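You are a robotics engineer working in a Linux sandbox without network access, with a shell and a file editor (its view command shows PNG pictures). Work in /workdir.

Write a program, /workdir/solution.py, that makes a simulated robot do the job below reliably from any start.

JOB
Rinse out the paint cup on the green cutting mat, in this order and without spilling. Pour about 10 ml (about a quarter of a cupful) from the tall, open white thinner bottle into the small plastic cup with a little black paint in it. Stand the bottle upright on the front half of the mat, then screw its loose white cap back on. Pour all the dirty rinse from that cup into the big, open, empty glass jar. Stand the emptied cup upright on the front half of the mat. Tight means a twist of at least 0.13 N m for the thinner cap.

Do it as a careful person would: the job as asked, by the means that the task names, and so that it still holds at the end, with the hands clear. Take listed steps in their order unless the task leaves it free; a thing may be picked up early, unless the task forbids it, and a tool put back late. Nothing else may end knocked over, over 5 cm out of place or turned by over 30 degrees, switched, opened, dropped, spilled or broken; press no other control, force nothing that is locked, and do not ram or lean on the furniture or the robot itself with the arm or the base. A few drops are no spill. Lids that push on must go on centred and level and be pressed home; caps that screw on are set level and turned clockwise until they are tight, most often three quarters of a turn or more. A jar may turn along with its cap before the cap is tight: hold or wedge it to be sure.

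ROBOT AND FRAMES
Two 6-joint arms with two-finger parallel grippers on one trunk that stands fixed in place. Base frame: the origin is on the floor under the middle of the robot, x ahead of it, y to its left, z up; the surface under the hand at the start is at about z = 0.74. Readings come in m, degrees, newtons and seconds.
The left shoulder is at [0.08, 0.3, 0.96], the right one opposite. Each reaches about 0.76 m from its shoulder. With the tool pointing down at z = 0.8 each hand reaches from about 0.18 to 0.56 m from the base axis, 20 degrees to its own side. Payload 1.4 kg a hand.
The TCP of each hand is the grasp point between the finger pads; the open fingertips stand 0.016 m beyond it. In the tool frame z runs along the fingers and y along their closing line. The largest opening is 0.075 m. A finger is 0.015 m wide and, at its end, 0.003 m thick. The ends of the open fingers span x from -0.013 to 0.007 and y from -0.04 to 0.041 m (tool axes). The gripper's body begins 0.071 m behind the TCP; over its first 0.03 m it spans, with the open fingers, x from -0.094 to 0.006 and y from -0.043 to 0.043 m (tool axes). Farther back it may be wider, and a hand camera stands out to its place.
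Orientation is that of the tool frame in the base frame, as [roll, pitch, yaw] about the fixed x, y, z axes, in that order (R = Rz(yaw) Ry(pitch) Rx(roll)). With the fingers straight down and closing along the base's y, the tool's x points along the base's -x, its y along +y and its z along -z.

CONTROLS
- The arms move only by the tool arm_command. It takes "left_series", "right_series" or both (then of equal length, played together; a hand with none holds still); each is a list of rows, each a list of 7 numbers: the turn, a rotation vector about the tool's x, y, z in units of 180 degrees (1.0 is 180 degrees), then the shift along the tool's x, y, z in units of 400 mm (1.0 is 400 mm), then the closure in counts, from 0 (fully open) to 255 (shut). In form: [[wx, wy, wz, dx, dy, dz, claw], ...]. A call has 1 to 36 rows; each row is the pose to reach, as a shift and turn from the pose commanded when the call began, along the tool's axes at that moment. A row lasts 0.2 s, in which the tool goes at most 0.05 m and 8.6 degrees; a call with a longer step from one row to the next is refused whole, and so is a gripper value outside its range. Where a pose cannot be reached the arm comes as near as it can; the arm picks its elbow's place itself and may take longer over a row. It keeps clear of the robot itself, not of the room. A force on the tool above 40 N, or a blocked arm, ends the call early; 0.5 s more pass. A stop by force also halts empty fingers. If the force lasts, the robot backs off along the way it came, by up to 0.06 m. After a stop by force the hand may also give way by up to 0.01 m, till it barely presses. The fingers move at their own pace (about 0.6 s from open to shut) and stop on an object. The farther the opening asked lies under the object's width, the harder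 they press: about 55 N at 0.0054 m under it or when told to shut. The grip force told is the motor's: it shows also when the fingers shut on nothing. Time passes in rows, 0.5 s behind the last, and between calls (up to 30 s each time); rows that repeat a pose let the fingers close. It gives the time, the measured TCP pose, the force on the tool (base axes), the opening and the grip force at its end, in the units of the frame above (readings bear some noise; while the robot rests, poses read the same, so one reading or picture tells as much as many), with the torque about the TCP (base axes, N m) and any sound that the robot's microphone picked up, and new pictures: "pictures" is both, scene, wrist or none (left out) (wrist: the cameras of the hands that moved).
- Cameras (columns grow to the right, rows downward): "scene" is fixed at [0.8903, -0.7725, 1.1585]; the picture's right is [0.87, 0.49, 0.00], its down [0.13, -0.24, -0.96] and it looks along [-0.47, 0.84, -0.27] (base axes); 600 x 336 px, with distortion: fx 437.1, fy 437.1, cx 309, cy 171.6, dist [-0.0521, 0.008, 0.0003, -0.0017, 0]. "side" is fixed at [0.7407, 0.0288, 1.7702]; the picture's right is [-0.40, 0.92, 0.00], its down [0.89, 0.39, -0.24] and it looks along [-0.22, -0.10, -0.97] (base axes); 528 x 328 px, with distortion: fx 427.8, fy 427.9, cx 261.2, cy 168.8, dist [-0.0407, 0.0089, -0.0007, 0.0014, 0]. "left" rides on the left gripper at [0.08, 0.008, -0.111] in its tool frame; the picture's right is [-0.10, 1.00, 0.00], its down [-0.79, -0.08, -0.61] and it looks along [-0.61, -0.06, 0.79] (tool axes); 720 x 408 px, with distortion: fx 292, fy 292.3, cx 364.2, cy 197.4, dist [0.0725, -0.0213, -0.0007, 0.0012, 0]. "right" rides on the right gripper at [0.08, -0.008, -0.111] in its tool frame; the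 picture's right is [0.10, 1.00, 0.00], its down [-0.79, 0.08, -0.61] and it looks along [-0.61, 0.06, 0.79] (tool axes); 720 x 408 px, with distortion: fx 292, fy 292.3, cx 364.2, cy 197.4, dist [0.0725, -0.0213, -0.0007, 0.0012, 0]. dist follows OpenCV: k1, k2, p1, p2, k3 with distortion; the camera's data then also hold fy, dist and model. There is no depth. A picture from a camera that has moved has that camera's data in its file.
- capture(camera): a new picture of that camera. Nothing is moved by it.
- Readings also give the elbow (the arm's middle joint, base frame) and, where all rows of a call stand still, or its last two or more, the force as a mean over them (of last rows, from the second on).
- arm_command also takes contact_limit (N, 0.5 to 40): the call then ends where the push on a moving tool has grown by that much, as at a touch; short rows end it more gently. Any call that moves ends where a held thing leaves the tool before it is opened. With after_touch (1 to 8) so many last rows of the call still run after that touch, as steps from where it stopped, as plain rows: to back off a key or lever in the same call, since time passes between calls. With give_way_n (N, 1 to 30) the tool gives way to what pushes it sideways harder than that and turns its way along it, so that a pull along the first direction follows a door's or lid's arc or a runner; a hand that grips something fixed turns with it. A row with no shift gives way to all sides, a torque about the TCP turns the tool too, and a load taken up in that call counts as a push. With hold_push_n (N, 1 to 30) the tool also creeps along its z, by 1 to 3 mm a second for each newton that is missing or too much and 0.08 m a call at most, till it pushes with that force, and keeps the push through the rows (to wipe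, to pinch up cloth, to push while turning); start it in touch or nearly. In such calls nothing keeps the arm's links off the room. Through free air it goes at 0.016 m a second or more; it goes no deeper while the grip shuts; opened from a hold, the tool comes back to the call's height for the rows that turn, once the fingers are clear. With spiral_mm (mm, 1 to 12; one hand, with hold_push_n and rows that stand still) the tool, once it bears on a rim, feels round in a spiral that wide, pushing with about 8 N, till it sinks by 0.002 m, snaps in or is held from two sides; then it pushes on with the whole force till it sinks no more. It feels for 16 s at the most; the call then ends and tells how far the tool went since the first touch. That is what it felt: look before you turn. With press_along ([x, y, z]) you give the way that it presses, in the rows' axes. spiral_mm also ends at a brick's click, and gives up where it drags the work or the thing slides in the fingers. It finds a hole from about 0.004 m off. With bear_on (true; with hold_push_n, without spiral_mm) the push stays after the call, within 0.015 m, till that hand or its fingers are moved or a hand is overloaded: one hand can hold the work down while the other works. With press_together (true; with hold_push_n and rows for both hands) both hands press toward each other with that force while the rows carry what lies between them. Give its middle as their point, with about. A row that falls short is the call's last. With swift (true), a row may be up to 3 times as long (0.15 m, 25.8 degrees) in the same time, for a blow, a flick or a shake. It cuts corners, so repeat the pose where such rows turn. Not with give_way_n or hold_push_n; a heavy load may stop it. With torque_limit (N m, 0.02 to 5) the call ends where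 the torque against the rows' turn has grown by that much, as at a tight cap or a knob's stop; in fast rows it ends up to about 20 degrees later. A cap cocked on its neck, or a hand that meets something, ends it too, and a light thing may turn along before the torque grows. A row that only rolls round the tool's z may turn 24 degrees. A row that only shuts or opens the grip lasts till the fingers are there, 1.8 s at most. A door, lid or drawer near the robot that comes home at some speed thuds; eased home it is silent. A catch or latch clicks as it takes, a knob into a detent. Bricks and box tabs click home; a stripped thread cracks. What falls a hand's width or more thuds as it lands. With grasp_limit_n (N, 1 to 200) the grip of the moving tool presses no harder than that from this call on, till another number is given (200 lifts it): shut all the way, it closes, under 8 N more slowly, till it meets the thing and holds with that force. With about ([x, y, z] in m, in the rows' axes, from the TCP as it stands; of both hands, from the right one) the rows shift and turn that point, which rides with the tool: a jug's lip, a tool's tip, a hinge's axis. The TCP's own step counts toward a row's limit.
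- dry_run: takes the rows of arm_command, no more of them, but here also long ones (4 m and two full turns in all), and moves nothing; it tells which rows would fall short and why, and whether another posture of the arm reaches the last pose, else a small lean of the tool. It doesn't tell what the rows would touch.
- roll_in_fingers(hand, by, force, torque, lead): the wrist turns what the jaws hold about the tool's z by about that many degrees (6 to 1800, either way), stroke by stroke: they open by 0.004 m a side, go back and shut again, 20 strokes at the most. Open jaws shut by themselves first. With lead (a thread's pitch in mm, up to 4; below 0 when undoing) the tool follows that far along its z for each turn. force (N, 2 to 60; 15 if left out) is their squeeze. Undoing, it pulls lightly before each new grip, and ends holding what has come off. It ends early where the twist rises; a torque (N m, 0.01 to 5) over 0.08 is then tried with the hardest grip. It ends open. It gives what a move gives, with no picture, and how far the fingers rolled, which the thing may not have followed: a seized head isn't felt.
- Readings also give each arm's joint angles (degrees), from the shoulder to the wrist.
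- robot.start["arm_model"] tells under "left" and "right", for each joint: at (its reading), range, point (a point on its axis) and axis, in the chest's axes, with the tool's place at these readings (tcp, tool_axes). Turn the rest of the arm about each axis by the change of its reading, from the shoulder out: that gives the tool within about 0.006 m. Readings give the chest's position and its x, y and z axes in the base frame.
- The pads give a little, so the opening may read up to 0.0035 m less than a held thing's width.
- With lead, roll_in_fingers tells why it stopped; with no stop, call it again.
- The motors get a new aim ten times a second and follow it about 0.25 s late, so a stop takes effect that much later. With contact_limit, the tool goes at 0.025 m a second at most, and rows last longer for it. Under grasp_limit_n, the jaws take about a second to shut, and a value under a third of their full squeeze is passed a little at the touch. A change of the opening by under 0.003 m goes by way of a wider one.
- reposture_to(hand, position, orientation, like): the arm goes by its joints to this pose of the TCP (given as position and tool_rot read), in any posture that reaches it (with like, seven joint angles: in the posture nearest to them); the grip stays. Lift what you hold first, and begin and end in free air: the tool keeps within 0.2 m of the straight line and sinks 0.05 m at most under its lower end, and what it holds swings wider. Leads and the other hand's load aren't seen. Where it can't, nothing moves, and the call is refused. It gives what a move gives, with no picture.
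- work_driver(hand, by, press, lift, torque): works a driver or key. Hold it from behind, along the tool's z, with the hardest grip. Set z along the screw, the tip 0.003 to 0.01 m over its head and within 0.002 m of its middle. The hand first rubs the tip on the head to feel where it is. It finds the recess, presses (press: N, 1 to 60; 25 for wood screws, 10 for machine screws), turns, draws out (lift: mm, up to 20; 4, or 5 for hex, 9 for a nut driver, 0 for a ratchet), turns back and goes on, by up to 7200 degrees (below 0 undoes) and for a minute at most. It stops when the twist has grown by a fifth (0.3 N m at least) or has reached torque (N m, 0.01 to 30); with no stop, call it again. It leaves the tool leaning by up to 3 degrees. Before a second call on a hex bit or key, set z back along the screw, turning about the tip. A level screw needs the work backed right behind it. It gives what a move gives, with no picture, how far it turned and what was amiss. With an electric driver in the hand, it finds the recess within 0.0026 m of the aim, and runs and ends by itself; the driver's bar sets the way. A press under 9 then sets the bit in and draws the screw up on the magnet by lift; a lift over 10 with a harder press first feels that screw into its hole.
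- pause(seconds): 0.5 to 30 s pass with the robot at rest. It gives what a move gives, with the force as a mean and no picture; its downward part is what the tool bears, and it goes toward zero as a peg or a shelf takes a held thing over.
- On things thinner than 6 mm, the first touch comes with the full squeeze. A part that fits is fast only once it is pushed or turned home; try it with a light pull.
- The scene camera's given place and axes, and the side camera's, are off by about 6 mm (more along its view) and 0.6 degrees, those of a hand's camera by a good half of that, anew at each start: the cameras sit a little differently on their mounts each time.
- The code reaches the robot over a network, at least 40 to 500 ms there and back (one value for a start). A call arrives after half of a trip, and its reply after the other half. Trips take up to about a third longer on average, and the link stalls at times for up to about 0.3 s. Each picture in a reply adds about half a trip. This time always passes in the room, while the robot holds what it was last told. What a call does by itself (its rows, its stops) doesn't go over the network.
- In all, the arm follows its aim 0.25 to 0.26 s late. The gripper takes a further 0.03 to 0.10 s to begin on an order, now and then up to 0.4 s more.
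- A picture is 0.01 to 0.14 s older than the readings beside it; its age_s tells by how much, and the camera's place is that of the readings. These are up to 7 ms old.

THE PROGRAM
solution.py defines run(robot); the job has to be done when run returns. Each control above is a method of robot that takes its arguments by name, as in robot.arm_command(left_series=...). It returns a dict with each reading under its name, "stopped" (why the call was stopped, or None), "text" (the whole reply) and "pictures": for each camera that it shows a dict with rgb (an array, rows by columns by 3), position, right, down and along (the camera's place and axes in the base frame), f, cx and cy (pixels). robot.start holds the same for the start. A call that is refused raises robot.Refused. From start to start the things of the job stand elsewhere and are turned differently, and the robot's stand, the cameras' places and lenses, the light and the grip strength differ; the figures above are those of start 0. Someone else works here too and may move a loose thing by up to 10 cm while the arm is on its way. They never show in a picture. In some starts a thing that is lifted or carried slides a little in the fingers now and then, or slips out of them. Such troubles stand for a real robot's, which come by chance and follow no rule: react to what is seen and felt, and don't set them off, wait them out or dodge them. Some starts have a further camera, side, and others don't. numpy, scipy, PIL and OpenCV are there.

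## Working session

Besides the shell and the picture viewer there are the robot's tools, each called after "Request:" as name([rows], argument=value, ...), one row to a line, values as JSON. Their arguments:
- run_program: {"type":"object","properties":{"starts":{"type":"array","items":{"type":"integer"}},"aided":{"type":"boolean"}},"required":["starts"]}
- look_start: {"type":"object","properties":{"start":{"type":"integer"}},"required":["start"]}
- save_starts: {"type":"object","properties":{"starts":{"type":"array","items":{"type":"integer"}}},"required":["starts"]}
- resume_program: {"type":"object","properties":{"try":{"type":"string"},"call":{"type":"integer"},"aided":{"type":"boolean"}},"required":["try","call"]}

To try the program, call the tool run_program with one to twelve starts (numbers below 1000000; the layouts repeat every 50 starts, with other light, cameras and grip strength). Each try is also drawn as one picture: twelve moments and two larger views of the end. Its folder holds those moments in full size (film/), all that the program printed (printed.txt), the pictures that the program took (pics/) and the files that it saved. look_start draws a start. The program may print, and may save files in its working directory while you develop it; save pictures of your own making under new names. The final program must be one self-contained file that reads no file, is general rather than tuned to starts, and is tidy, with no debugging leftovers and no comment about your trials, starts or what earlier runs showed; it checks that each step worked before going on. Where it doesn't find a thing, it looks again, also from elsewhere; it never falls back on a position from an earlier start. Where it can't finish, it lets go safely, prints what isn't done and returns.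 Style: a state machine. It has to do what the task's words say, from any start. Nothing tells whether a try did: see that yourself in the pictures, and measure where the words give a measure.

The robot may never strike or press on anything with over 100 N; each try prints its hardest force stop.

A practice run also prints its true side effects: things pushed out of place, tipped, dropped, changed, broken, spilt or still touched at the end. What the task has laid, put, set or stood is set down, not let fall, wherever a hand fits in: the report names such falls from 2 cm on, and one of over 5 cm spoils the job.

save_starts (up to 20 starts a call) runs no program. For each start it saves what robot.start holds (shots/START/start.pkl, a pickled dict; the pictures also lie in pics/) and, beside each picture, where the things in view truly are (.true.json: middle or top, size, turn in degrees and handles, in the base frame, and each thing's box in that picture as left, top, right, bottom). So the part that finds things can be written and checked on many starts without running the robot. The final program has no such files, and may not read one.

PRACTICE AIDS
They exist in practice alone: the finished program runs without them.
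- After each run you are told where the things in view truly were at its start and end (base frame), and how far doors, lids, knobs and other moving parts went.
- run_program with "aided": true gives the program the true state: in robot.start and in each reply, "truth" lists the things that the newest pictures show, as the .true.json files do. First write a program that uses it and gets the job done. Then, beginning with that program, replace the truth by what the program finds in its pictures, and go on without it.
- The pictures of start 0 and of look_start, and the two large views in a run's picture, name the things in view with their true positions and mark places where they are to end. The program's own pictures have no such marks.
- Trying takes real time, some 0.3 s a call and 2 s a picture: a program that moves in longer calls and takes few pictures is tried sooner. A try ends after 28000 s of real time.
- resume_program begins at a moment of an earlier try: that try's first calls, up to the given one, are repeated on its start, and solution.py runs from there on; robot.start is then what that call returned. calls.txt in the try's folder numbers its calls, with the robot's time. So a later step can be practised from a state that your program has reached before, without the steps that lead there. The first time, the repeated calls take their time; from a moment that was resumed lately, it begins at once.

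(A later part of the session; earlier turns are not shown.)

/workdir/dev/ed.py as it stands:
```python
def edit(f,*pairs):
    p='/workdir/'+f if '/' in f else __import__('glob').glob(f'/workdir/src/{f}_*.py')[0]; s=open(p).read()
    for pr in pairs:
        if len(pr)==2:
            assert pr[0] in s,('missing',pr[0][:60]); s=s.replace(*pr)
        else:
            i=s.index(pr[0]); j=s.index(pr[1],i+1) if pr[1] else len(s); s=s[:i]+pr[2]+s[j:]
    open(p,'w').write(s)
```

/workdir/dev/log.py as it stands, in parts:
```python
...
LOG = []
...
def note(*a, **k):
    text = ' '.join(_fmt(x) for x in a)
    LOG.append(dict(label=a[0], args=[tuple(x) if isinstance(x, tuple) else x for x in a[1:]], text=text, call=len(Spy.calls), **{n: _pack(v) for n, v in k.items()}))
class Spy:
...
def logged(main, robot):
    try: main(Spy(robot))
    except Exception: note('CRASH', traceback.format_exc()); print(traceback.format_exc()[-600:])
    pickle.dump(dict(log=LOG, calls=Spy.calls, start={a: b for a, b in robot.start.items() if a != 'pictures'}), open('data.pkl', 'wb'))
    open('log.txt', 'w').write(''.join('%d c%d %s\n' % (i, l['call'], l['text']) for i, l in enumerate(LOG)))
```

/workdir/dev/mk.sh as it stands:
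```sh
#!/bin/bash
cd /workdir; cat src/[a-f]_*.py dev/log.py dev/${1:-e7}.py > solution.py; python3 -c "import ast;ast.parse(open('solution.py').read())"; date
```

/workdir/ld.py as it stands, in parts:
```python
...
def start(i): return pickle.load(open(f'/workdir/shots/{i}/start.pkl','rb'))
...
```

```bash
cd /workdir && cat src/b_vision.py
```

```text
# --------------------------------------------------------------------------- pictures

FULL_OPENING = 0.075
# Sections through a finger, in the tool frame: z, x of the back edge, thickness.
FINGER_SECTIONS = np.array([(0.016, -0.009, 0.003), (-0.014, -0.033, 0.007), (-0.034, -0.052, 0.015),
                            (-0.045, -0.070, 0.020), (-0.053, -0.094, 0.023), (-0.070, -0.094, 0.025)])
FINGER_FRONT = 0.007
PALM_Z = -0.060


class View:
    """One picture with the camera's model and pose."""

    def __init__(self, picture):
        self.rgb = np.asarray(picture["rgb"], np.float32)
        self.matrix = np.array([[picture["f"], 0, picture["cx"]],
                                [0, picture.get("fy", picture["f"]), picture["cy"]], [0, 0, 1.0]])
        self.distortion = np.asarray(picture.get("dist", np.zeros(5)), float)
        axes = np.array([picture["right"], picture["down"], picture["along"]]).T
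        self.pose = pose(Rotation.from_matrix(axes).as_matrix(), picture["position"] - TABLE_HEIGHT * UP)
        self.smooth = cv2.GaussianBlur(self.rgb, (0, 0), 0.8)
        # Red over green is low on the mat and on its lines, and high on all else, even on glass.
        red, green, blue = cv2.split(self.smooth)
        self.pale = np.minimum(red / (green + 3), 1)
        self.mat = ((self.pale < 0.62) & (green > 0.9 * blue) & (green > 15)).astype(np.float32)
        self.tool, self.opening = None, FULL_OPENING
        self.hand_mask = np.zeros(self.pale.shape, np.float32)
        self.free_depth = np.full(self.pale.shape, 9, np.float32)
        self.on_grid = False

    def project(self, points):
        local = (np.asarray(points) - self.pose[:3, 3]) @ self.pose[:3, :3]
        depth = np.maximum(local[..., 2], 1e-3)
        x, y = local[..., 0] / depth, local[..., 1] / depth
        k1, k2, p1, p2, k3 = self.distortion
        xc, yc = np.clip(x, -1.4, 1.4), np.clip(y, -1.0, 1.0)
        r2 = xc * xc + yc * yc
        gain = 1 + r2 * (k1 + r2 * (k2 + r2 * k3))
        u = x * gain + 2 * p1 * xc * yc + p2 * (r2 + 2 * xc * xc)
        v = y * gain + 2 * p2 * xc * yc + p1 * (r2 + 2 * yc * yc)
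        return np.stack([u, v], -1) * self.matrix.diagonal()[:2] + self.matrix[:2, 2]

    def rays(self, pixels):
        """Lines of sight in the camera's own axes."""
        flat = cv2.undistortPointsIter(np.asarray(pixels, float).reshape(-1, 1, 2), self.matrix,
                                       self.distortion, None, None, (3, 20, 1e-6)).reshape(-1, 2)
        return np.column_stack([flat, np.ones(len(flat))])

    @staticmethod
    def sample(image, pixels, outside=None):
        lead = pixels.shape[:-1]
        flat = np.clip(pixels.reshape(-1, 2), -1e4, 1e4).astype(np.float32)
        padded = np.zeros((len(flat) // 1024 + 1, 1024, 2), np.float32)
        padded.reshape(-1, 2)[:len(flat)] = flat
        border = cv2.BORDER_REPLICATE if outside is None else cv2.BORDER_CONSTANT
        values = cv2.remap(image, padded, None, cv2.INTER_LINEAR, borderMode=border, borderValue=outside or 0)
        return values.reshape((-1,) + image.shape[2:])[:len(flat)].reshape(lead + image.shape[2:])

    def silhouette(self, clouds):
        """The part of the picture that the hulls of these clouds of points cover, with a margin."""
        mask = np.zeros(self.pale.shape, np.uint8)
        for cloud in clouds:
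            pixels = np.clip(self.project(cloud), -5000, 5000)
            cv2.fillConvexPoly(mask, cv2.convexHull(pixels.round().astype(np.int32)), 1)
        return cv2.dilate(mask, np.ones((7, 7), np.uint8)).astype(np.float32)

    def attach(self, tool, opening):
        """Marks where the camera's own fingers (1) and palm (2) cover the picture."""
        self.tool, self.opening = tool, opening
        fingers = [[(x, side * (opening / 2 + y), z) for z, back, thick in pair
                    for x in (FINGER_FRONT, back) for y in (0, thick)]
                   for side in (-1, 1) for pair in zip(FINGER_SECTIONS, FINGER_SECTIONS[1:])]
        palm = [list(itertools.product((FINGER_FRONT, -0.094), (-0.05, 0.05), (PALM_Z, -0.11)))]
        self.hand_mask = np.maximum(self.silhouette(transform(tool, fingers)),
                                    2 * self.silhouette(transform(tool, palm)))

    def obstruct(self, centres, radii):
        """Marks that nothing behind these balls can be seen."""
        depths = (centres - self.pose[:3, 3]) @ self.pose[:3, 2]
        pixels = np.clip(self.project(centres), -5000, 5000).round().astype(int).tolist()
        for k in np.argsort(-depths)[:np.sum(depths > 0.05)]:
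            size = int(self.matrix[0, 0] * (radii[k] + 0.005) / depths[k])
            cv2.circle(self.free_depth, pixels[k], size, float(depths[k]), -1)

    def at(self, image, points):
        return self.sample(image, self.project(points))

    def sees(self, points):
        """Which of the points are in the picture and not behind a hand."""
        pixels = self.project(points)
        cover = self.sample(self.hand_mask, pixels, outside=2)
        if self.tool is None:
            return cover < 0.1
        between = np.abs((points - self.tool[:3, 3]) @ self.tool[:3, 1]) < self.opening / 2 + 0.002
        depths = (points - self.pose[:3, 3]) @ self.pose[:3, 2]
        return (cover < np.where(between, 1.1, 0.1)) & (depths < self.sample(self.free_depth, pixels))


# --------------------------------------------------------------------------- the mat's grid

def grid_line_pixels(view):
    """Points on the mat's thin bright lines, with the lines' directions."""
    image = view.rgb[..., 1] + 0.5 * view.rgb[..., 2]
    ground = cv2.GaussianBlur(image, (0, 0), 4.0)
    gx, gy, xx, yy, xy = (ndimage.gaussian_filter(image, 1.1, order, truncate=5)
                          for order in ((0, 1), (1, 0), (0, 2), (2, 0), (1, 1)))
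    root = np.hypot((xx - yy) / 2, xy)
    across, along = (xx + yy) / 2 - root, (xx + yy) / 2 + root
    angle = 0.5 * np.arctan2(2 * xy, xx - yy) + np.pi / 2
    nx, ny = np.cos(angle), np.sin(angle)
    step = -(gx * nx + gy * ny) / np.minimum(across, -1e-6)
    keep = ndimage.binary_erosion(view.mat, iterations=3)
    keep &= (-across > 0.02 * ground + 0.5) & (np.abs(along) < -0.4 * across) & (np.abs(step) < 0.55)
    rows, columns = np.nonzero(keep)
    pixels = np.column_stack([columns + (step * nx)[keep], rows + (step * ny)[keep]])
    return pixels, np.column_stack([-ny[keep], nx[keep]])


def on_mat(camera, rays):
    lines = rays @ camera[:3, :3].T
    return camera[:2, 3] - lines[:, :2] * (camera[2, 3] / np.minimum(lines[:, 2:], -0.01))


def jacobian(function, x, step=1e-5):
    value = function(x)
    return value, np.stack([(function(x + step * e) - value) / step for e in np.eye(len(x))], -1)


def off_grid(lengths):
    return (lengths + GRID_PITCH / 2) % GRID_PITCH - GRID_PITCH / 2


def square_up(camera, pixels, tangents, rays):
    """Turns the camera until the stretches of line that it sees run along the x and y axes."""
    a, b = cKDTree(pixels).query_pairs(24, output_type="ndarray").T
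    chords = pixels[b] - pixels[a]
    straightness = np.minimum(*(np.abs((unit(chords) * tangents[end]).sum(1)) for end in (a, b)))
    on_one_line = (np.linalg.norm(chords, axis=1) > 17) & (straightness > 0.987)
    planes = unit(np.cross(rays[a[on_one_line]], rays[b[on_one_line]]))
    for scale in np.repeat([0.08, 0.04, 0.02], 5):
        normals = planes @ camera[:3, :3].T
        axis = np.eye(3)[np.abs(normals[:, :2]).argmin(1)]
        miss, slope = (normals * axis).sum(1), np.cross(normals, axis)
        weighted = slope.T / (1 + (miss / scale) ** 2) ** 2
        camera = nudged(camera, np.r_[0, 0, 0, -np.linalg.solve(weighted @ slope + np.eye(3), weighted @ miss)])
    return camera


def locate_on_grid(view, spread):
    """Fits the camera's pose to the grid, beginning at view.pose with the covariance spread.

    Gives the pose, its information matrix and the crossing of the grid that goes with the pose,
    or None where too little of the grid shows.
    """
    pixels, tangents = grid_line_pixels(view)
    if len(pixels) < 600:
        return None
    rays, ahead, beside = (view.rays(pixels + step) for step in (0, tangents, tangents[:, ::-1] * (1, -1)))
    uncalibrated = np.trace(spread[3:, 3:]) > np.radians(1.5) ** 2
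    camera = square_up(view.pose, pixels, tangents, rays) if uncalibrated else view.pose
    places = on_mat(camera, rays)
    course = np.abs(unit(on_mat(camera, ahead) - places))
    family = np.eye(2, dtype=bool)[course.argmin(1)]
    pixel_size = np.abs(on_mat(camera, beside) - places)[family]
    keep = (course.min(1) < 0.25) & (pixel_size < 0.004) & (pixel_size > 1e-4) & (rays @ camera[2, :3] < -0.12)
    if family[keep].sum(0).min() < (200 if uncalibrated else 100):
        return None
    rays, family, pixel_size, offsets = rays[keep], family[keep], pixel_size[keep], places[keep] - camera[:2, 3]

    scales = 1 + np.linspace(-1, 1, 61) * (0.03 if uncalibrated else 0.008) / max(camera[2, 3], 0.03)
    waves = np.array([[np.exp(2j * np.pi * scale * offsets[family[:, k], k] / GRID_PITCH).sum() for k in (0, 1)]
                      for scale in scales])
    best = np.abs(waves).sum(1).argmax()
    crossing = camera[:2, 3] + np.angle(waves[best]) / (2 * np.pi) * GRID_PITCH
    camera = shifted(camera, camera[2, 3] * (scales[best] - 1) * UP)

    prior = np.linalg.inv(9 * spread)
    trust = min(0.7, 1500 / len(rays))
    for scale in np.repeat([2.0, 1.0, 0.6], 3):
        lines, slope = jacobian(lambda twist: (on_mat(nudged(camera, twist), rays) - crossing)[family], np.zeros(6))
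        miss = off_grid(lines) / pixel_size
        slope /= pixel_size[:, None]
        weighted = trust * slope.T / (1 + (miss / scale) ** 2) ** 2
        information = weighted @ slope
        pull = prior @ twist_between(camera, view.pose)
        camera = nudged(camera, np.linalg.solve(information + prior, pull - weighted @ miss))
    hits, by_chance = np.abs(miss) < 0.8, 1.6 * pixel_size / GRID_PITCH
    return (camera, information, crossing) if min(np.mean((hits - by_chance)[f]) for f in family.T) > 0.2 else None


# --------------------------------------------------------------------------- outlines

BORDER, CREASE, LINE = range(3)
RING = np.array([direction(heading) for heading in range(0, 360, 30)])


class Shape:
    """A solid of revolution about z.

    profile holds (radius, z) from foot to top. Each ring is (radius, z, first, last, kind): an
    edge that shows from first to last degrees on either side of the direction to the camera.
    """

    def __init__(self, profile, rings, spacing):
        self.profile = np.array(profile) / 1000
        self.radius, self.height = self.profile.max(0)
        sides = []
        for a, b in zip(self.profile, self.profile[1:]):
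            count = int(distance(a, b) / spacing + 0.5)
            sides += [(*(a + (b - a) * (k + 0.5) / count), *unit(b - a)) for k in range(count)]
        self.sides = np.array(sides)
        arcs = []
        for radius, z, first, last, kind in rings:
            count = max(2, int(np.radians(last - first) * radius / 1000 / spacing))
            angles = np.radians(first + (last - first) * (np.arange(count) + 0.5) / count)
            arcs += [(radius / 1000, z / 1000, sign * angle, kind) for angle in angles for sign in (-1, 1)]
        self.arcs = np.array(arcs)
        self.kinds = np.concatenate([np.full(2 * len(sides), BORDER), self.arcs[:, 3].astype(int)])
        levels = np.linspace(0, self.height, int(self.height / 0.013) + 2)
        self.surface = np.vstack([self.radius_at(z) * RING + z * UP for z in levels])

    def radius_at(self, z):
        return np.interp(z, self.profile[:, 1], self.profile[:, 0])

    def edges(self, eye):
        """Points on the edges seen from eye (any leading axes), and the edges' directions there."""
        facing = np.arctan2(eye[..., 1:2], eye[..., 0:1])
        r, z, dr, dz = np.tile(self.sides, (2, 1)).T
        hand = np.repeat([-1, 1], len(self.sides))
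        cosine = (r - dr / dz * (z - eye[..., 2:3])) / (np.hypot(eye[..., 0:1], eye[..., 1:2]) + 1e-6)
        angle = facing + hand * np.arccos(np.clip(cosine, -1, 1))
        angle = np.concatenate([angle, facing + self.arcs[:, 2]], -1)
        r, z = np.concatenate([r, self.arcs[:, 0]]), np.concatenate([z, self.arcs[:, 1]])
        dr, dz = (np.pad(hand * part, (0, len(self.arcs))) for part in (dr, dz))
        around = np.arange(len(r)) >= len(hand)
        c, s, one = np.cos(angle), np.sin(angle), np.ones_like(angle)
        return (np.stack([r * c, r * s, z * one], -1),
                np.stack([dr * c - around * s, dr * s + around * c, dz * one], -1))

    def gap(self, points):
        """Roughly how far points, given in the shape's own frame, lie outside it."""
        radial, z = np.hypot(points[..., 0], points[..., 1]), points[..., 2]
        beside, beyond = radial - self.radius_at(z), np.maximum(z - self.height, -z)
        return np.where((beside > 0) & (beyond > 0), np.hypot(beside, beyond), np.maximum(beside, beyond))


BOTTLE = Shape([(30.3, 5), (30.3, 137), (29, 143), (26.2, 149), (21.5, 154), (14.3, 159), (12.9, 164), (12.5, 178)],
               [(29.3, 2, 0, 70, BORDER), (30, 137, 0, 65, CREASE), (30, 82.3, 0, 65, CREASE),
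                (12.3, 178.3, 0, 180, CREASE)], 0.003)
NECK = Shape([(12.6, 163), (12.4, 177)],
             [(14.2, 159.5, 0, 70, CREASE), (12.3, 177.7, 95, 180, BORDER), (10.6, 178, 0, 120, CREASE)], 0.0015)
CAP = Shape([(15.2, 0), (15.2, 16)], [(15.1, 0, 0, 80, BORDER), (15, 16, 0, 80, CREASE), (15, 16.2, 95, 180, BORDER)],
            0.0015)
CUP = Shape([(15.9, 0), (22.2, 38)], [(15.6, 0, 0, 70, BORDER), (22.5, 37.9, 0, 180, LINE)], 0.002)
JAR = Shape([(34.2, 4), (34.2, 70), (32.3, 76), (29.5, 83), (28.3, 92)],
            [(33.8, 2.7, 0, 70, BORDER), (27.5, 92, 0, 180, LINE)], 0.004)


def edge_pixels(view, points, tangents):
    """Where edges lie in the picture, and their normals, which point outward on a border."""
    pixels = view.project(points)
    along = unit(view.project(points + 1e-4 * tangents) - pixels)
    return pixels, along[..., ::-1] * (-1, 1)


def edge_candidates(view, pixels, normals, kinds, reach):
    """The strongest edges across each model edge: their offsets in pixels and strengths (0 to 1)."""
    steps = np.arange(-reach - 2, reach + 2.01, 0.5)
    across = pixels[:, None] + steps[:, None] * normals[:, None]
    along = (normals[:, ::-1] * (1, -1))[:, None]
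    colour = np.mean([view.sample(view.smooth, across + k * along) for k in (-1, 0, 1)], 0)
    colour = ndimage.gaussian_filter1d(colour, 1.0, axis=1)
    change = colour[:, 2:] - colour[:, :-2]
    level = ndimage.uniform_filter1d(colour, 13, axis=1)[:, 1:-1] + 12
    response = np.linalg.norm(change / level, axis=-1)
    red = np.pad(colour[..., 0], ((0, 0), (2, 2)), "edge")
    ridge = np.maximum(2 * red[:, 3:-3] - red[:, 6:] - red[:, :-6], 0) / level[..., 0]
    response = np.where((kinds == LINE)[:, None], ridge, response)
    before, peak, after = response[:, :-2], response[:, 1:-1], response[:, 2:]
    offsets = steps[2:-2] + 0.25 * (after - before) / np.maximum(2 * peak - before - after, 1e-6)
    strengths = np.where((peak >= before) & (peak > after), peak ** 2 / (peak ** 2 + 0.1 ** 2), 0)
    order = np.argsort(-strengths, 1)[:, :6]
    return np.take_along_axis(offsets, order, 1).clip(-99, 99), np.take_along_axis(strengths, order, 1)


def match_edges(slope, offsets, strengths, x, widths):
    """Moves x (in units of its prior spread) so that the model's edges meet the candidates."""
    start = x
    for width in widths:
        misses = offsets - (slope @ x)[:, None]
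        votes = strengths * np.exp(-0.5 * (misses / width) ** 2)
        shares = votes / (votes.sum(1, keepdims=True) + 0.15)
        weighted = 0.3 * slope.T / width ** 2
        x = np.linalg.solve(weighted * shares.sum(1) @ slope + np.eye(len(start)),
                            weighted @ (shares * offsets).sum(1))
    support = (strengths * np.exp(-0.5 * (offsets - (slope @ x)[:, None]) ** 2)).max(1)
    return x, support


def fit_edges(views, model, spread):
    """Finds the parameters at which model(view, x) -> (points, tangents, kinds) fits the views.

    The parameters are expected near zero, within spread. Gives them and the share of the
    model's visible edges that the pictures bear out.
    """
    spread = np.asarray(spread, float)
    x, support = np.zeros(len(spread)), np.zeros(1)
    for stage in range(3):
        parts = []
        for view in views:
            points, tangents, kinds = model(view, x * spread)
            seen = view.sees(points)
            if seen.sum() < 10:
                continue
            pixels, normals = edge_pixels(view, points[seen], tangents[seen])
            _, motion = jacobian(lambda y: view.project(model(view, y * spread)[0][seen]), x, 1e-2)
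            slope = np.einsum("nij,ni->nj", motion, normals)
            reach = 4 if stage else int(np.clip(2.5 * np.median(np.linalg.norm(slope, axis=1)), 4, 30))
            offsets, strengths = edge_candidates(view, pixels, normals, kinds[seen], reach)
            parts.append((slope, offsets + (slope @ x)[:, None], strengths))
        if not parts:
            return np.zeros(len(spread)), 0.0
        slope, offsets, strengths = (np.concatenate(part) for part in zip(*parts))
        starts = [x]
        if stage == 0:
            guesses = np.random.default_rng(0).normal(size=(800, len(x))) * np.linspace(0.3, 1.3, 800)[:, None]
            misses = (offsets[::2] - (guesses @ slope[::2].T)[..., None]).astype(np.float32)
            merit = (strengths[::2] / (1 + (misses / 2.5) ** 2)).max(2).sum(1)
            starts += list(guesses[np.argsort(-merit)[:8]])
        widths = np.repeat([1.5, 1.0, 0.7] if stage else [3.0, 2.0, 1.2], 3)
        x, support = max((match_edges(slope, offsets, strengths, start, widths) for start in starts),
                         key=lambda result: result[1].sum() - result[0] @ result[0])
    return x * spread, float(support.mean())


def fit_shape(views, shape, frame, shift, lift=0.0, lean=0.0, pivot=0.0):
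    """Refines a shape's pose; gives the pose and how well it is borne out (0 to 1).

    It may be off by about shift across its axis and lift along it, and lean by about lean
    degrees about the point of its axis at the height pivot.
    """
    def placed(x):
        return frame @ shifted(turned(np.eye(4), rotation([x[3], x[4], 0]), pivot * UP), x[:3])

    def model(view, x):
        where = placed(x)
        points, tangents = shape.edges(transform(inverse(where), view.pose[:3, 3]))
        return transform(where, points), tangents @ where[:3, :3].T, shape.kinds

    x, support = fit_edges(views, model, [shift, shift, lift, np.radians(lean), np.radians(lean)])
    return placed(x), support


# Edges of a finger that its camera sees (mm): both ends as (x, distance behind the pad, z), and a count.
FINGER_EDGES = [((-4, -0.2, 15), (-35, 1.3, -16), 16), ((6, 0, 4), (8.5, 1.6, -48.7), 12),
                ((8.5, 1.3, 13.2), (8.3, 6.2, -14), 12), ((8.3, 6.2, -14), (8.4, 22.6, -54), 16),
                ((5.2, 0.5, 16.3), (5.5, 1.7, 16.6), 3)]
RACK_EDGE = ((7, -30, -63.6), (7, -2, -63.6), 20)
RAIL_EDGE = ((-1, -33, -69.8), (-1, -15, -69.8), 12)


def fit_mount(pictures, mount):
    """The camera's true pose in the tool frame, from where the open fingers show in its pictures."""
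    views = [View(picture) for picture in pictures]
    for view in views:
        view.pose = mount
    points, tangents = [], []
    camera_side = np.sign(mount[1, 3])
    for side, own_edge in ((camera_side, RACK_EDGE), (-camera_side, RAIL_EDGE)):
        for first, last, count in FINGER_EDGES + [own_edge]:
            a, b = (np.array([first, last]) / 1000 + (0, FULL_OPENING / 2, 0)) * (1, side, 1)
            points += [a + (b - a) * (k + 0.5) / count for k in range(count)]
            tangents += [unit(b - a)] * count

    def model(_, x):
        return transform(nudged(np.eye(4), x), points), np.array(tangents), np.full(len(points), CREASE)

    x, support = fit_edges(views, model, [0.003] * 3 + [0.004] * 3)
    return inverse(nudged(np.eye(4), x)) @ mount if support > 0.45 else mount
```

```bash
cd /workdir && python3 - <<'E'
import sys; sys.path.insert(0,'dev')
from ed import edit
edit('dev/log.py',
("args=[tuple(x) if isinstance(x, tuple) else x for x in a[1:]]","args=[str(x) if isinstance(x, (Exception, tuple)) else x for x in a[1:]]"),
("    pickle.dump(dict(log=LOG",None,"""    open('log.txt', 'w').write(''.join('%d c%d %s\\n' % (i, l['call'], l['text']) for i, l in enumerate(LOG)))
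    pickle.dump(dict(log=LOG, calls=Spy.calls, start={a: b for a, b in robot.start.items() if a != 'pictures'}), open('data.pkl', 'wb'))
"""))
E
dev/mk.sh; du -sh runs; df -h . | tail -1
```

```text
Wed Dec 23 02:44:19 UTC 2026
739M	runs
/dev/vda        252G  2.4G   79G   3% /
```

Request:
run_program(starts=[2,8,7,1])

```text
start 2: the program ran to its end; ended at 576 s after 336 calls; force stops 0; side effects: none; picture: runs/014_start2/film.png
truly, at the start (base frame, m): thinner bottle middle [0.647, -0.013, 0.831], turned 124.0 degrees; paint cup middle [0.521, 0.072, 0.761], turned -110.0 degrees; green cutting mat top [0.54, -0.1, 0.742], turned -90.0 degrees; waste jar middle [0.44, -0.138, 0.788], turned -179.0 degrees; spare airbrush middle [0.548, -0.418, 0.82], turned 162.0 degrees; spare airbrush middle [0.516, 0.452, 0.829], turned -68.0 degrees; spare airbrush holder middle [0.517, 0.438, 0.793], turned -90.0 degrees; pipette middle [0.535, -0.143, 0.746], turned 88.0 degrees; spare airbrush middle [0.595, -0.418, 0.82], turned 162.0 degrees; bottle cap middle [0.622, 0.414, 0.868], turned -90.0 degrees; airbrush cup lid middle [0.464, 0.098, 0.745], turned -90.0 degrees; water bottle middle [0.622, 0.414, 0.807], turned -90.0 degrees; cotton wad middle [0.625, -0.256, 0.75]; spare airbrush middle [0.646, -0.418, 0.82], turned 162.0 degrees; paint cap middle [0.677, -0.361, 0.788], turned -142.0 degrees; acrylic thinner bottle middle [0.65, 0.465, 0.827], turned -82.0 degrees
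truly, at the end (base frame, m): thinner bottle middle [0.46, -0.299, 0.831], turned 147.0 degrees; paint cup middle [0.452, -0.038, 0.761], turned -100.0 degrees; green cutting mat top [0.54, -0.1, 0.742], turned -90.0 degrees; waste jar middle [0.44, -0.138, 0.788], turned -179.0 degrees; thinner cap middle [0.46, -0.299, 0.915], turned -16.0 degrees; spare airbrush middle [0.516, 0.452, 0.829], turned -68.0 degrees; spare airbrush middle [0.548, -0.418, 0.82], turned 162.0 degrees; spare airbrush holder middle [0.517, 0.438, 0.793], turned -90.0 degrees; spare airbrush middle [0.595, -0.418, 0.82], turned 162.0 degrees; pipette bulb middle [0.533, -0.202, 0.754], slid to -0.0 (shut 0.0, open 0.005); bottle cap middle [0.622, 0.414, 0.868], turned -90.0 degrees; airbrush cup lid middle [0.464, 0.098, 0.745], turned -90.0 degrees; pipette middle [0.535, -0.143, 0.746], turned 88.0 degrees; airbrush middle [0.495, -0.608, 0.827], turned -76.0 degrees; spare airbrush middle [0.646, -0.418, 0.82], turned 162.0 degrees; water bottle middle [0.622, 0.414, 0.807], turned -90.0 degrees
truly, parts that move: beige stick's clip lever turns from 0 (shut) to 20 (open) degrees: -0 at the start, -0 to -0 on the way, -0 at the end; pipette bulb slides from 0 (shut) to 5 (open) mm: -0 at the start, -0 to -0 on the way, -0 at the end; red clamp lever turns from 0 (shut) to 40 (open) degrees: -0 at the start, -0 to -0 on the way, -0 at the end; grey clamp lever turns from 0 (shut) to 40 (open) degrees: -0 at the start, -0 to -0 on the way, -0 at the end; grey clamp lever turns from 0 (shut) to 40 (open) degrees: -0 at the start, -0 to -0 on the way, -0 at the end; silver stick's clip lever turns from 0 (shut) to 20 (open) degrees: -0 at the start, -0 to -0 on the way, -0 at the end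; grey clamp lever turns from 0 (shut) to 40 (open) degrees: -0 at the start, -0 to -0 on the way, -0 at the end; grey clamp lever turns from 0 (shut) to 40 (open) degrees: -0 at the start, -0 to -0 on the way, -0 at the end
pour_thinner: too little thinner has run into the cup
pour_thinner: too little thinner has run into the cup
pour_thinner: too little thinner has run into the cup
All steps are done.

start 8: the program ran to its end; ended at 483 s after 243 calls; force stops 0; side effects: none; picture: runs/014_start8/film.png
truly, at the start (base frame, m): thinner bottle middle [0.586, -0.002, 0.831], turned -54.0 degrees; paint cup middle [0.468, 0.126, 0.761], turned 71.0 degrees; green cutting mat top [0.49, -0.1, 0.742], turned -90.0 degrees; waste jar middle [0.407, -0.123, 0.788], turned -91.0 degrees; spare airbrush middle [0.498, -0.418, 0.82], turned 162.0 degrees; spare airbrush middle [0.466, 0.452, 0.829], turned -68.0 degrees; spare airbrush holder middle [0.467, 0.438, 0.793], turned -90.0 degrees; spare airbrush middle [0.545, -0.418, 0.82], turned 162.0 degrees; bottle cap middle [0.572, 0.414, 0.868], turned -90.0 degrees; pipette middle [0.485, -0.143, 0.746], turned 88.0 degrees; cotton wad middle [0.575, -0.256, 0.75]; water bottle middle [0.572, 0.414, 0.807], turned -90.0 degrees; spare airbrush middle [0.596, -0.418, 0.82], turned 162.0 degrees; airbrush cup lid middle [0.414, 0.098, 0.745], turned -90.0 degrees; paint cap middle [0.627, -0.361, 0.788], turned -142.0 degrees; bottle cap middle [0.6, 0.465, 0.908], turned -82.0 degrees
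truly, at the end (base frame, m): thinner bottle middle [0.406, -0.288, 0.831], turned -74.0 degrees; paint cup middle [0.554, -0.104, 0.761], turned 96.0 degrees; green cutting mat top [0.49, -0.1, 0.742], turned -90.0 degrees; waste jar middle [0.407, -0.123, 0.788], turned -91.0 degrees; thinner cap middle [0.406, -0.288, 0.915], turned -4.0 degrees; spare airbrush middle [0.498, -0.418, 0.82], turned 162.0 degrees; spare airbrush middle [0.466, 0.452, 0.829], turned -68.0 degrees; spare airbrush middle [0.545, -0.418, 0.82], turned 162.0 degrees; bottle cap middle [0.572, 0.414, 0.868], turned -90.0 degrees; spare airbrush holder middle [0.467, 0.438, 0.793], turned -90.0 degrees; pipette middle [0.485, -0.143, 0.746], turned 88.0 degrees; airbrush cup lid middle [0.414, 0.098, 0.745], turned -90.0 degrees; bottle cap middle [0.6, 0.465, 0.908], turned -82.0 degrees; spare airbrush middle [0.596, -0.418, 0.82], turned 162.0 degrees; airbrush middle [0.445, -0.608, 0.827], turned -76.0 degrees; water bottle middle [0.572, 0.414, 0.807], turned -90.0 degrees
truly, parts that move: beige stick's clip lever turns from 0 (shut) to 20 (open) degrees: -0 at the start, -0 to -0 on the way, -0 at the end; pipette bulb slides from 0 (shut) to 5 (open) mm: -0 at the start, -0 to -0 on the way, -0 at the end; red clamp lever turns from 0 (shut) to 40 (open) degrees: -0 at the start, -0 to -0 on the way, -0 at the end; silver stick's clip lever turns from 0 (shut) to 20 (open) degrees: -0 at the start, -0 to -0 on the way, -0 at the end; grey clamp lever turns from 0 (shut) to 40 (open) degrees: -0 at the start, -0 to -0 on the way, -0 at the end; grey clamp lever turns from 0 (shut) to 40 (open) degrees: -0 at the start, -0 to -0 on the way, -0 at the end; grey clamp lever turns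 from 0 (shut) to 40 (open) degrees: -0 at the start, -0 to -0 on the way, -0 at the end; grey clamp lever turns from 0 (shut) to 40 (open) degrees: -0 at the start, -0 to -0 on the way, -0 at the end
pour_thinner: too little thinner has run into the cup
empty_cup: the jar is no longer where it stood
empty_cup: the jar is no longer where it stood
empty_cup: the jar is no longer where it stood
empty_cup: the jar is no longer where it stood
All steps are done.

start 7: the program ran to its end; ended at 194 s after 97 calls; force stops 0; side effects: none; picture: runs/014_start7/film.png
truly, at the start (base frame, m): thinner bottle middle [0.702, -0.059, 0.831], turned 108.0 degrees; paint cup middle [0.57, 0.061, 0.761], turned 62.0 degrees; green cutting mat top [0.59, -0.15, 0.742], turned -90.0 degrees; waste jar middle [0.499, -0.17, 0.788], turned -38.0 degrees; spare airbrush middle [0.566, 0.402, 0.829], turned -68.0 degrees; spare airbrush holder middle [0.567, 0.388, 0.793], turned -90.0 degrees; pipette bulb middle [0.583, -0.252, 0.754], slid to -0.0 (shut 0.0, open 0.005); pipette middle [0.585, -0.193, 0.746], turned 88.0 degrees; spare airbrush middle [0.598, -0.468, 0.82], turned 162.0 degrees; bottle cap middle [0.672, 0.364, 0.868], turned -90.0 degrees; water bottle middle [0.672, 0.364, 0.807], turned -90.0 degrees; spare airbrush middle [0.645, -0.468, 0.82], turned 162.0 degrees; cotton wad middle [0.675, -0.306, 0.75]; airbrush cup lid middle [0.514, 0.048, 0.745], turned -90.0 degrees; thinner cap middle [0.64, -0.14, 0.75], turned -90.0 degrees; bottle cap middle [0.7, 0.415, 0.908], turned -82.0 degrees
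truly, at the end (base frame, m): thinner bottle middle [0.513, -0.04, 0.831], turned 106.0 degrees; paint cup middle [0.57, 0.061, 0.761], turned 62.0 degrees; green cutting mat top [0.59, -0.15, 0.742], turned -90.0 degrees; waste jar middle [0.499, -0.17, 0.788], turned -38.0 degrees; airbrush cup lid middle [0.514, 0.048, 0.745], turned -90.0 degrees; thinner cup middle [0.576, -0.055, 0.761], turned -130.0 degrees; thinner cap middle [0.638, -0.045, 0.75], turned -134.0 degrees; pipette middle [0.585, -0.193, 0.746], turned 88.0 degrees; cutting mat middle [0.687, -0.136, 0.741], turned -90.0 degrees; pipette bulb middle [0.583, -0.252, 0.754], slid to -0.0 (shut 0.0, open 0.005); red clamp lever middle [0.79, 0.08, 0.783], turned to -0.0 degrees (shut 0.0, open 40.0); spring clamp middle [0.804, 0.071, 0.783], turned 152.0 degrees; clip stick middle [0.804, 0.009, 0.852], turned -90.0 degrees; cardboard block middle [0.816, 0.024, 0.76], turned -90.0 degrees; beige stick's clip lever middle [0.804, 0.002, 0.936], turned to -0.0 degrees (shut 0.0, open 20.0); clip stick middle [0.811, -0.085, 0.855], turned -90.0 degrees
truly, parts that move: pipette bulb slides from 0 (shut) to 5 (open) mm: -0 at the start, -0 to -0 on the way, -0 at the end; beige stick's clip lever turns from 0 (shut) to 20 (open) degrees: -0 at the start, -0 to -0 on the way, -0 at the end; silver stick's clip lever turns from 0 (shut) to 20 (open) degrees: -0 at the start, -0 to -0 on the way, -0 at the end; red clamp lever turns from 0 (shut) to 40 (open) degrees: -0 at the start, -0 to -0 on the way, -0 at the end; grey clamp lever turns from 0 (shut) to 40 (open) degrees: -0 at the start, -0 to -0 on the way, -0 at the end; grey clamp lever turns from 0 (shut) to 40 (open) degrees: -0 at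 the start, -0 to -0 on the way, -0 at the end; grey clamp lever turns from 0 (shut) to 40 (open) degrees: -0 at the start, -0 to -0 on the way, -0 at the end; grey clamp lever turns from 0 (shut) to 40 (open) degrees: -0 at the start, -0 to -0 on the way, -0 at the end
steady_bottle: the bottle is no longer where it stood
recover: there is no free way for the left arm
recover: there is no free way for the left arm
recover: there is no free way for the left arm
recover: there is no free way for the left arm
recover: there is no free way for the left arm
recover: there is no free way for the left arm
recover: there is no free way for the left arm
recover: there is no free way for the left arm
recover: there is no free way for the left arm
recover: there is no free way for the left arm
recover: there is no free way for the left arm
The left hand stays where it is: there is no free way for the left arm
Not done: standing the bottle, screwing the cap on, emptying the cup, standing the cup

start 1: the program ran to its end; ended at 673 s after 361 calls; force stops 0; side effects: spilled 32 ml or g; something was spilt; picture: runs/014_start1/film.png
truly, at the start (base frame, m): thinner bottle middle [0.659, -0.004, 0.831], turned 104.0 degrees; paint cup middle [0.52, 0.081, 0.761], turned -19.0 degrees; green cutting mat top [0.54, -0.1, 0.742], turned -90.0 degrees; waste jar middle [0.46, -0.202, 0.788], turned 94.0 degrees; spare airbrush middle [0.516, 0.452, 0.829], turned -68.0 degrees; spare airbrush middle [0.548, -0.418, 0.82], turned 162.0 degrees; spare airbrush holder middle [0.517, 0.438, 0.793], turned -90.0 degrees; pipette middle [0.535, -0.143, 0.746], turned 88.0 degrees; spare airbrush middle [0.595, -0.418, 0.82], turned 162.0 degrees;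 bottle cap middle [0.622, 0.414, 0.868], turned -90.0 degrees; airbrush cup lid middle [0.464, 0.098, 0.745], turned -90.0 degrees; water bottle middle [0.622, 0.414, 0.807], turned -90.0 degrees; cotton wad middle [0.625, -0.256, 0.75]; spare airbrush middle [0.646, -0.418, 0.82], turned 162.0 degrees; paint cap middle [0.677, -0.361, 0.788], turned -142.0 degrees; acrylic thinner bottle middle [0.65, 0.465, 0.827], turned -82.0 degrees
truly, at the end (base frame, m): thinner bottle middle [0.46, -0.012, 0.831], turned 124.0 degrees; paint cup middle [0.52, 0.081, 0.761], turned -19.0 degrees; green cutting mat top [0.54, -0.1, 0.742], turned -90.0 degrees; waste jar middle [0.46, -0.202, 0.788], turned 95.0 degrees; airbrush cup lid middle [0.464, 0.098, 0.745], turned -90.0 degrees; thinner cup middle [0.526, -0.005, 0.761], turned -130.0 degrees; thinner cap middle [0.592, -0.084, 0.75], turned -98.0 degrees; pipette middle [0.535, -0.143, 0.746], turned 88.0 degrees; pipette bulb middle [0.533, -0.202, 0.754], slid to -0.0 (shut 0.0, open 0.005); cutting mat middle [0.637, -0.087, 0.741], turned -90.0 degrees; cotton wad middle [0.625, -0.256, 0.75]; red clamp lever middle [0.74, 0.13, 0.783], turned to -0.0 degrees (shut 0.0, open 40.0); clip stick middle [0.754, 0.059, 0.852], turned -90.0 degrees; spare airbrush middle [0.548, -0.418, 0.82], turned 162.0 degrees; clip stick middle [0.761, -0.035, 0.855], turned -90.0 degrees; spring clamp middle [0.754, 0.121, 0.783], turned 152.0 degrees
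truly, parts that move: pipette bulb slides from 0 (shut) to 5 (open) mm: -0 at the start, -0 to -0 on the way, -0 at the end; beige stick's clip lever turns from 0 (shut) to 20 (open) degrees: -0 at the start, -0 to -0 on the way, -0 at the end; red clamp lever turns from 0 (shut) to 40 (open) degrees: -0 at the start, -0 to -0 on the way, -0 at the end; grey clamp lever turns from 0 (shut) to 40 (open) degrees: -0 at the start, -0 to -0 on the way, -0 at the end; grey clamp lever turns from 0 (shut) to 40 (open) degrees: -0 at the start, -0 to -0 on the way, -0 at the end; silver stick's clip lever turns from 0 (shut) to 20 (open) degrees: -0 at the start, -0 to -0 on the way, -0 at the end; grey clamp lever turns from 0 (shut) to 40 (open) degrees: -0 at the start, -0 to -0 on the way, -0 at the end; grey clamp lever turns from 0 (shut) to 40 (open) degrees: -0 at the start, -0 to -0 on the way, -0 at the end
pour_thinner: too little thinner has run into the cup
pour_thinner: too little thinner has run into the cup
pour_thinner: too little thinner has run into the cup
pour_thinner: too little thinner has run into the cup
pour_thinner: no thinner is seen running into the cup
steady_bottle: the bottle is no longer where it stood
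recover: there is no free way for the left arm
recover: there is no free way for the left arm
recover: there is no free way for the left arm
recover: there is no free way for the left arm
recover: there is no free way for the left arm
recover: there is no free way for the left arm
The left hand stays where it is: there is no free way for the left arm
Not done: standing the bottle, screwing the cap on, emptying the cup, standing the cup
```

```bash
cd /workdir && cut -c1-170 runs/014_start8/log.txt
```

```text
0 c0 STATE first_survey 0.36
1 c2 things bottle [585.5 0.0] cap [539.1 -88.2] cup [467.3 128.1] spare cup [475.8 -2.5] jar [406.4 -120.8]
2 c4 STATE take_bottle 9.87
3 c6 confirm bottle True 0.74 [-0.27 0.24 0.54]
4 c8 confirm bottle False 0.55 [-0.1 -0.7 1.7]
5 c9 settle [0.2 -0.8 3.3] [-0.52 -0.48 -0.06]
6 c10 settle [0.56 -0.15 0.93] [-0.13 -0.31 0.09]
7 c11 confirm bottle False 0.53 [-0.8 -0.0 1.2]
8 c12 grasped bottle 58.90
9 c14 grip bottle 0.61 58.90 [-1.6 -0.2 0.5 0.0 -0.3 -0.1] [0.61 0.61 0.61 0.32 0.34 0.34 0.29]
10 c15 STATE pour_thinner 10.65
11 c18 grip bottle 0.76 58.90 [-0.25 -0.23 0.21 0.01 -0.11 -0.03] [0.76 0.76 0.76 0.44 0.44 0.42 0.42]
12 c20 confirm cup True 0.94 [0.19 -0.57 0.03]
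13 c20 pour (240, 75.02532660708913) 6.98
14 c22 level 54.70 72.12 -3.49
15 c23 grip bottle 0.78 58.90 [-0.07 0.03 0.13 0.02 -0.22 -0.06] [0.78 0.78 0.78 0.45 0.45 0.44 0.44]
16 c25 level 57.00 76.17 -5.95
17 c27 level 58.80 78.67 -6.98
18 c29 level 60.40 80.36 -6.83
19 c31 level 62.00 81.72 -6.98
20 c33 level 63.40 82.31 -6.98
21 c35 level 64.80 83.02 -6.98
22 c37 level 66.00 83.51 -6.98
23 c39 level 67.20 83.93 -6.98
24 c41 level 68.40 84.41 -6.98
25 c43 level 69.60 84.73 -6.98
26 c45 level 70.80 85.11 -6.98
27 c47 level 72.00 85.65 -6.69
28 c49 level 73.20 86.08 -1.70
29 c51 level 74.20 86.09 0.00
30 c53 level 75.20 86.14 3.42
31 c55 level 76.40 86.40 6.30
32 c57 level 77.60 86.22 8.11
33 c59 level 80.60 72.15 7.91
34 c60 grip bottle 0.77 58.90 [-0.11 0.05 0.37 -0.01 -0.18 0.02] [0.77 0.77 0.77 0.47 0.45 0.45 0.45]
35 c62 level 84.30 84.47 9.35
36 c64 level 87.30 72.11 6.30
37 c65 grip bottle 0.77 58.90 [0.02 -0.01 -0.02 0.01 0.02 -0.02] [0.77 0.77 0.77 0.46 0.46 0.44 0.44]
38 c67 level 90.70 83.05 9.35
39 c69 level 93.70 71.90 6.10
40 c70 grip bottle 0.78 58.90 [-0.04 0.03 0.04 -0.00 -0.04 0.01] [0.78 0.78 0.78 0.46 0.46 0.45 0.41]
41 c72 level 97.00 81.68 9.14
42 c73 SETBACK too little thinner has run into the cup
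43 c73 STATE recover 13.66
44 c76 STATE survey 13.70
45 c82 things cap [539.1 -88.1] cup [466.8 127.3] spare cup [475.7 -2.8] jar [406.2 -121.0]
46 c82 STATE pour_thinner 18.44
47 c85 grip bottle 0.74 58.90 [3.0 0.9 6.4 -0.2 -2.4 0.4] [0.74 0.73 0.74 0.74 0.44 0.43 0.36]
48 c87 confirm cup True 0.93 [0.81 0.27 0.09]
49 c87 pour (240, 75.05887196547573) 6.98
50 c89 level 135.50 71.82 8.52
51 c93 grip bottle 0.66 58.90 [0.20 -0.25 -0.28 0.06 0.11 -0.14] [0.66 0.66 0.66 0.38 0.39 0.36 0.36]
52 c93 STATE stand_bottle 19.26
53 c94 site bottle [404.0 -279.0]
54 c97 grip bottle 0.56 58.90 [5.0 0.1 3.7 -0.0 -1.0 0.0] [0.44 0.56 0.56 0.47 0.36 0.34 0.37]
55 c98 down [0.7 0.2 10.5] 0.20 [-2.9 4.6 -0.1]
56 c99 down [1.9 -2.0 3.4] 0.60 [-1.0 2.3 -0.4]
57 c100 down [1.8 -4.3 2.4] 1.06 [-1.7 3.5 3.5]
58 c103 confirm bottle False 0.57 [0.3 -0.3 2.4]
59 c104 STATE take_cap 29.86
60 c106 confirm cap True 0.86 [0.08 0.34 0.12]
61 c108 confirm cap True 0.84 [0.06 0.01 0.03]
62 c109 settle [-0.02 -0.51 0.98] [-0.07 0.08 -0.14]
63 c110 confirm cap True 0.69 [0.13 -0.08 -0.08]
64 c111 grasped cap 29.40
65 c113 grip cap 0.57 29.40 [0.38 0.09 -0.76 0.25 0.99 -0.18] [0.57 0.58]
66 c114 STATE steady_bottle 30.59
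67 c117 confirm bottle True 0.66 [0.8 1.7 0.5]
68 c119 confirm bottle False 0.56 [-1.5 0.7 0.2]
69 c120 settle [-1.3 -2.1 3.0] [-0.84 -0.13 0.03]
70 c121 settle [-0.2 -1.4 1.3] [-0.08 0.01 -0.09]
71 c122 confirm bottle False 0.49 [0.05 -0.46 0.21]
72 c123 grasped bottle 59.80
73 c125 grip cap 0.65 29.40 [-0.31 -0.22 0.04 0.35 -0.15 -0.27] [0.65 0.65]
74 c127 grip cap 0.57 29.40 [0.14 0.29 0.19 -0.51 -0.22 0.38] [0.57 0.56]
75 c127 neck 0.59 [1.3 -1.7 0.0] [-0.25 0.06 0.49] [True, True]
76 c127 STATE set_cap_on 31.22
77 c128 settle [-0.59 -0.76 0.22] [-0.02 0.01 0.15]
78 c131 seat [0.3 0.3 168.9] 0.12 [1.0 -1.2 5.9]
79 c132 stroke [2.4 0.4 179.8] [0.04 -0.03 0.11] [-0.02 -0.04 0.00]
80 c133 STATE tighten_cap 31.33
81 c136 settle [0.05 -0.22 -0.14] [0.06 0.03 0.36]
82 c137 grasped cap 29.80
83 c138 stroke [0.3 -0.1 173.2] [0.05 0.02 0.11] [0.04 -0.18 0.00]
84 c141 settle [0.4 1.1 0.0] [-0.14 -0.07 -0.02]
85 c142 grasped cap 29.60
86 c143 stroke [0.3 -0.9 171.7] [0.01 -0.06 0.07] [-0.05 -0.10 -0.05]
87 c146 settle [-0.18 -0.45 -0.26] [0.05 -0.02 0.05]
88 c147 grasped cap 29.40
89 c148 stroke [-0.3 -0.9 171.1] [0.07 -0.11 0.10] [-0.05 -0.05 -0.05]
90 c151 settle [-0.30 -0.42 -0.62] [0.02 0.07 0.17]
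91 c152 grasped cap 29.80
92 c153 stroke [0.3 -1.2 171.5] [-0.01 -0.14 0.10] [0.03 -0.08 -0.01]
93 c156 settle [0.23 -0.23 -0.06] [0.03 0.17 -0.02]
94 c157 grasped cap 29.40
95 c158 stop stopped in row 15 (right hand): the torque grew by the amount asked; the commanded pose is now the measured one 2, -0.3001, 1.2219]
right joints allow a turn about the tool's z of: [30.0, -70.0]
chest position: [-0.0001, 0.0001, 0.9599]
chest axes: [[1.0, 0.0, 0.0], [0.0, 1.0, 0.0], [0.0, 0.0, 1.0]]
stopped in row 15 (right hand): the torque grew by the amount asked; the commanded pose is now the measured one 51.73 [0.12 0.04 -0.06] [-0.11 -0.17 0.10]
96 c161 settle [0.22 -0.31 -0.81] [-0.23 0.24 -0.07]
97 c162 grasped cap 29.60
98 c163 stop stopped in row 4 (right hand): the torque grew by the amount asked; the commanded pose is now the measured one 41, -0.305, 1.2241]
right joints allow a turn about the tool's z of: [190.0, -60.0]
chest position: [-0.0001, 0.0001, 0.9599]
chest axes: [[1.0, 0.0, 0.0], [0.0, 1.0, 0.0], [0.0, 0.0, 1.0]]
stopped in row 4 (right hand): the torque grew by the amount asked; the commanded pose is now the measured one 3.09 [0.14 0.07 -0.17] [-0.10 -0.23 0.13]
99 c166 capped 0.62 [-0.6 -0.1 165.5] 2.90
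100 c170 STATE take_cup 31.84
101 c172 confirm cup True 0.94 [-0.23 0.36 0.05]
102 c174 confirm cup True 0.92 [0.38 0.35 -0.29]
103 c175 settle [0.7 1.4 2.8] [0.11 -0.47 0.02]
104 c176 settle [-0.45 -0.78 0.70] [0.04 0.22 0.17]
105 c177 confirm cup True 0.77 [0.38 0.48 -0.36]
106 c178 grasped cup 41.00
107 c180 grip cup 0.69 41.00 [-0.7 0.3 1.7 0.0 -0.2 -0.0] [0.69 0.69 0.71]
108 c181 STATE empty_cup 32.48
109 c183 grip cup 0.65 40.80 [-2.2 -1.9 -0.1 2.6 0.7 -2.1] [0.65 0.65 0.65]
110 c184 confirm jar True 0.41 [0.34 -0.09 0.01]
111 c184 SETBACK the jar is no longer where it stood
112 c184 STATE recover 32.82
113 c184 STATE survey 32.82
114 c190 things spare cup [475.8 -2.3] bottle [405.6 -286.0] jar [406.2 -120.6]
115 c190 STATE empty_cup 39.00
116 c192 grip cup 0.68 40.80 [-0.30 -0.51 0.31 0.37 0.03 -0.32] [0.68 0.68 0.68]
117 c193 confirm jar True 0.39 [0.15 -0.09 -0.07]
118 c193 SETBACK the jar is no longer where it stood
119 c193 STATE recover 39.25
120 c193 STATE survey 39.26
121 c199 things spare cup [475.7 -2.3] bottle [405.7 -286.5] jar [406.1 -120.6]
122 c199 STATE empty_cup 45.98
123 c201 grip cup 0.69 40.80 [-0.02 -0.04 -0.02 0.01 0.02 -0.00] [0.69 0.69 0.69]
124 c202 confirm jar True 0.42 [0.37 -0.55 -0.10]
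125 c202 SETBACK the jar is no longer where it stood
126 c202 STATE recover 46.25
127 c202 STATE survey 46.25
128 c208 things spare cup [475.8 -2.3] bottle [405.8 -286.4] jar [406.2 -120.5]
129 c208 STATE empty_cup 52.91
130 c210 grip cup 0.72 40.80 [-0.01 -0.11 -0.05 0.06 -0.08 -0.06] [0.72 0.72 0.72]
131 c211 confirm jar True 0.42 [0.7 -1.2 -0.1]
132 c211 SETBACK the jar is no longer where it stood
133 c211 STATE recover 53.20
134 c211 STATE survey 53.20
135 c217 things spare cup [475.8 -2.3] bottle [405.5 -285.8] jar [406.2 -120.5]
136 c217 STATE empty_cup 60.08
137 c219 grip cup 0.72 40.80 [0.00 -0.07 0.00 0.03 0.00 -0.03] [0.72 0.72 0.72]
138 c220 confirm jar True 0.44 [0.6 -1.1 0.0]
139 c222 grip cup 0.76 40.80 [0.03 0.44 -0.33 -0.27 -0.03 0.23] [0.76 0.77 0.76]
140 c224 grip cup 0.83 40.80 [1.4 -0.2 -1.3 0.0 0.3 -0.0] [0.83 0.83 0.83]
141 c227 grip cup 0.84 40.80 [0.10 -0.15 0.04 0.11 0.01 -0.09] [0.84 0.84 0.84]
142 c228 STATE stand_cup 60.81
143 c229 site cup [554.0 -99.0]
144 c231 grip cup 0.75 40.60 [-1.2 -2.2 -1.0 2.5 -0.2 -2.2] [0.75 0.75 0.75]
145 c232 down [0.8 0.4 8.4] 0.29 [-6.3 -0.7 1.0]
146 c233 down [0.24 0.23 -0.72] 0.23 [-0.3 -0.1 2.3]
147 c234 down [0.23 0.10 -0.89] 0.17 [-2.4 -1.2 2.3]
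148 c237 confirm cup True 0.90 [-0.4 -2.4 -0.5]
149 c238 STATE inspect 61.44
150 c240 confirm cup True 0.91 [-0.37 -0.79 -0.14]
151 c240 left 1.93 2.28
```

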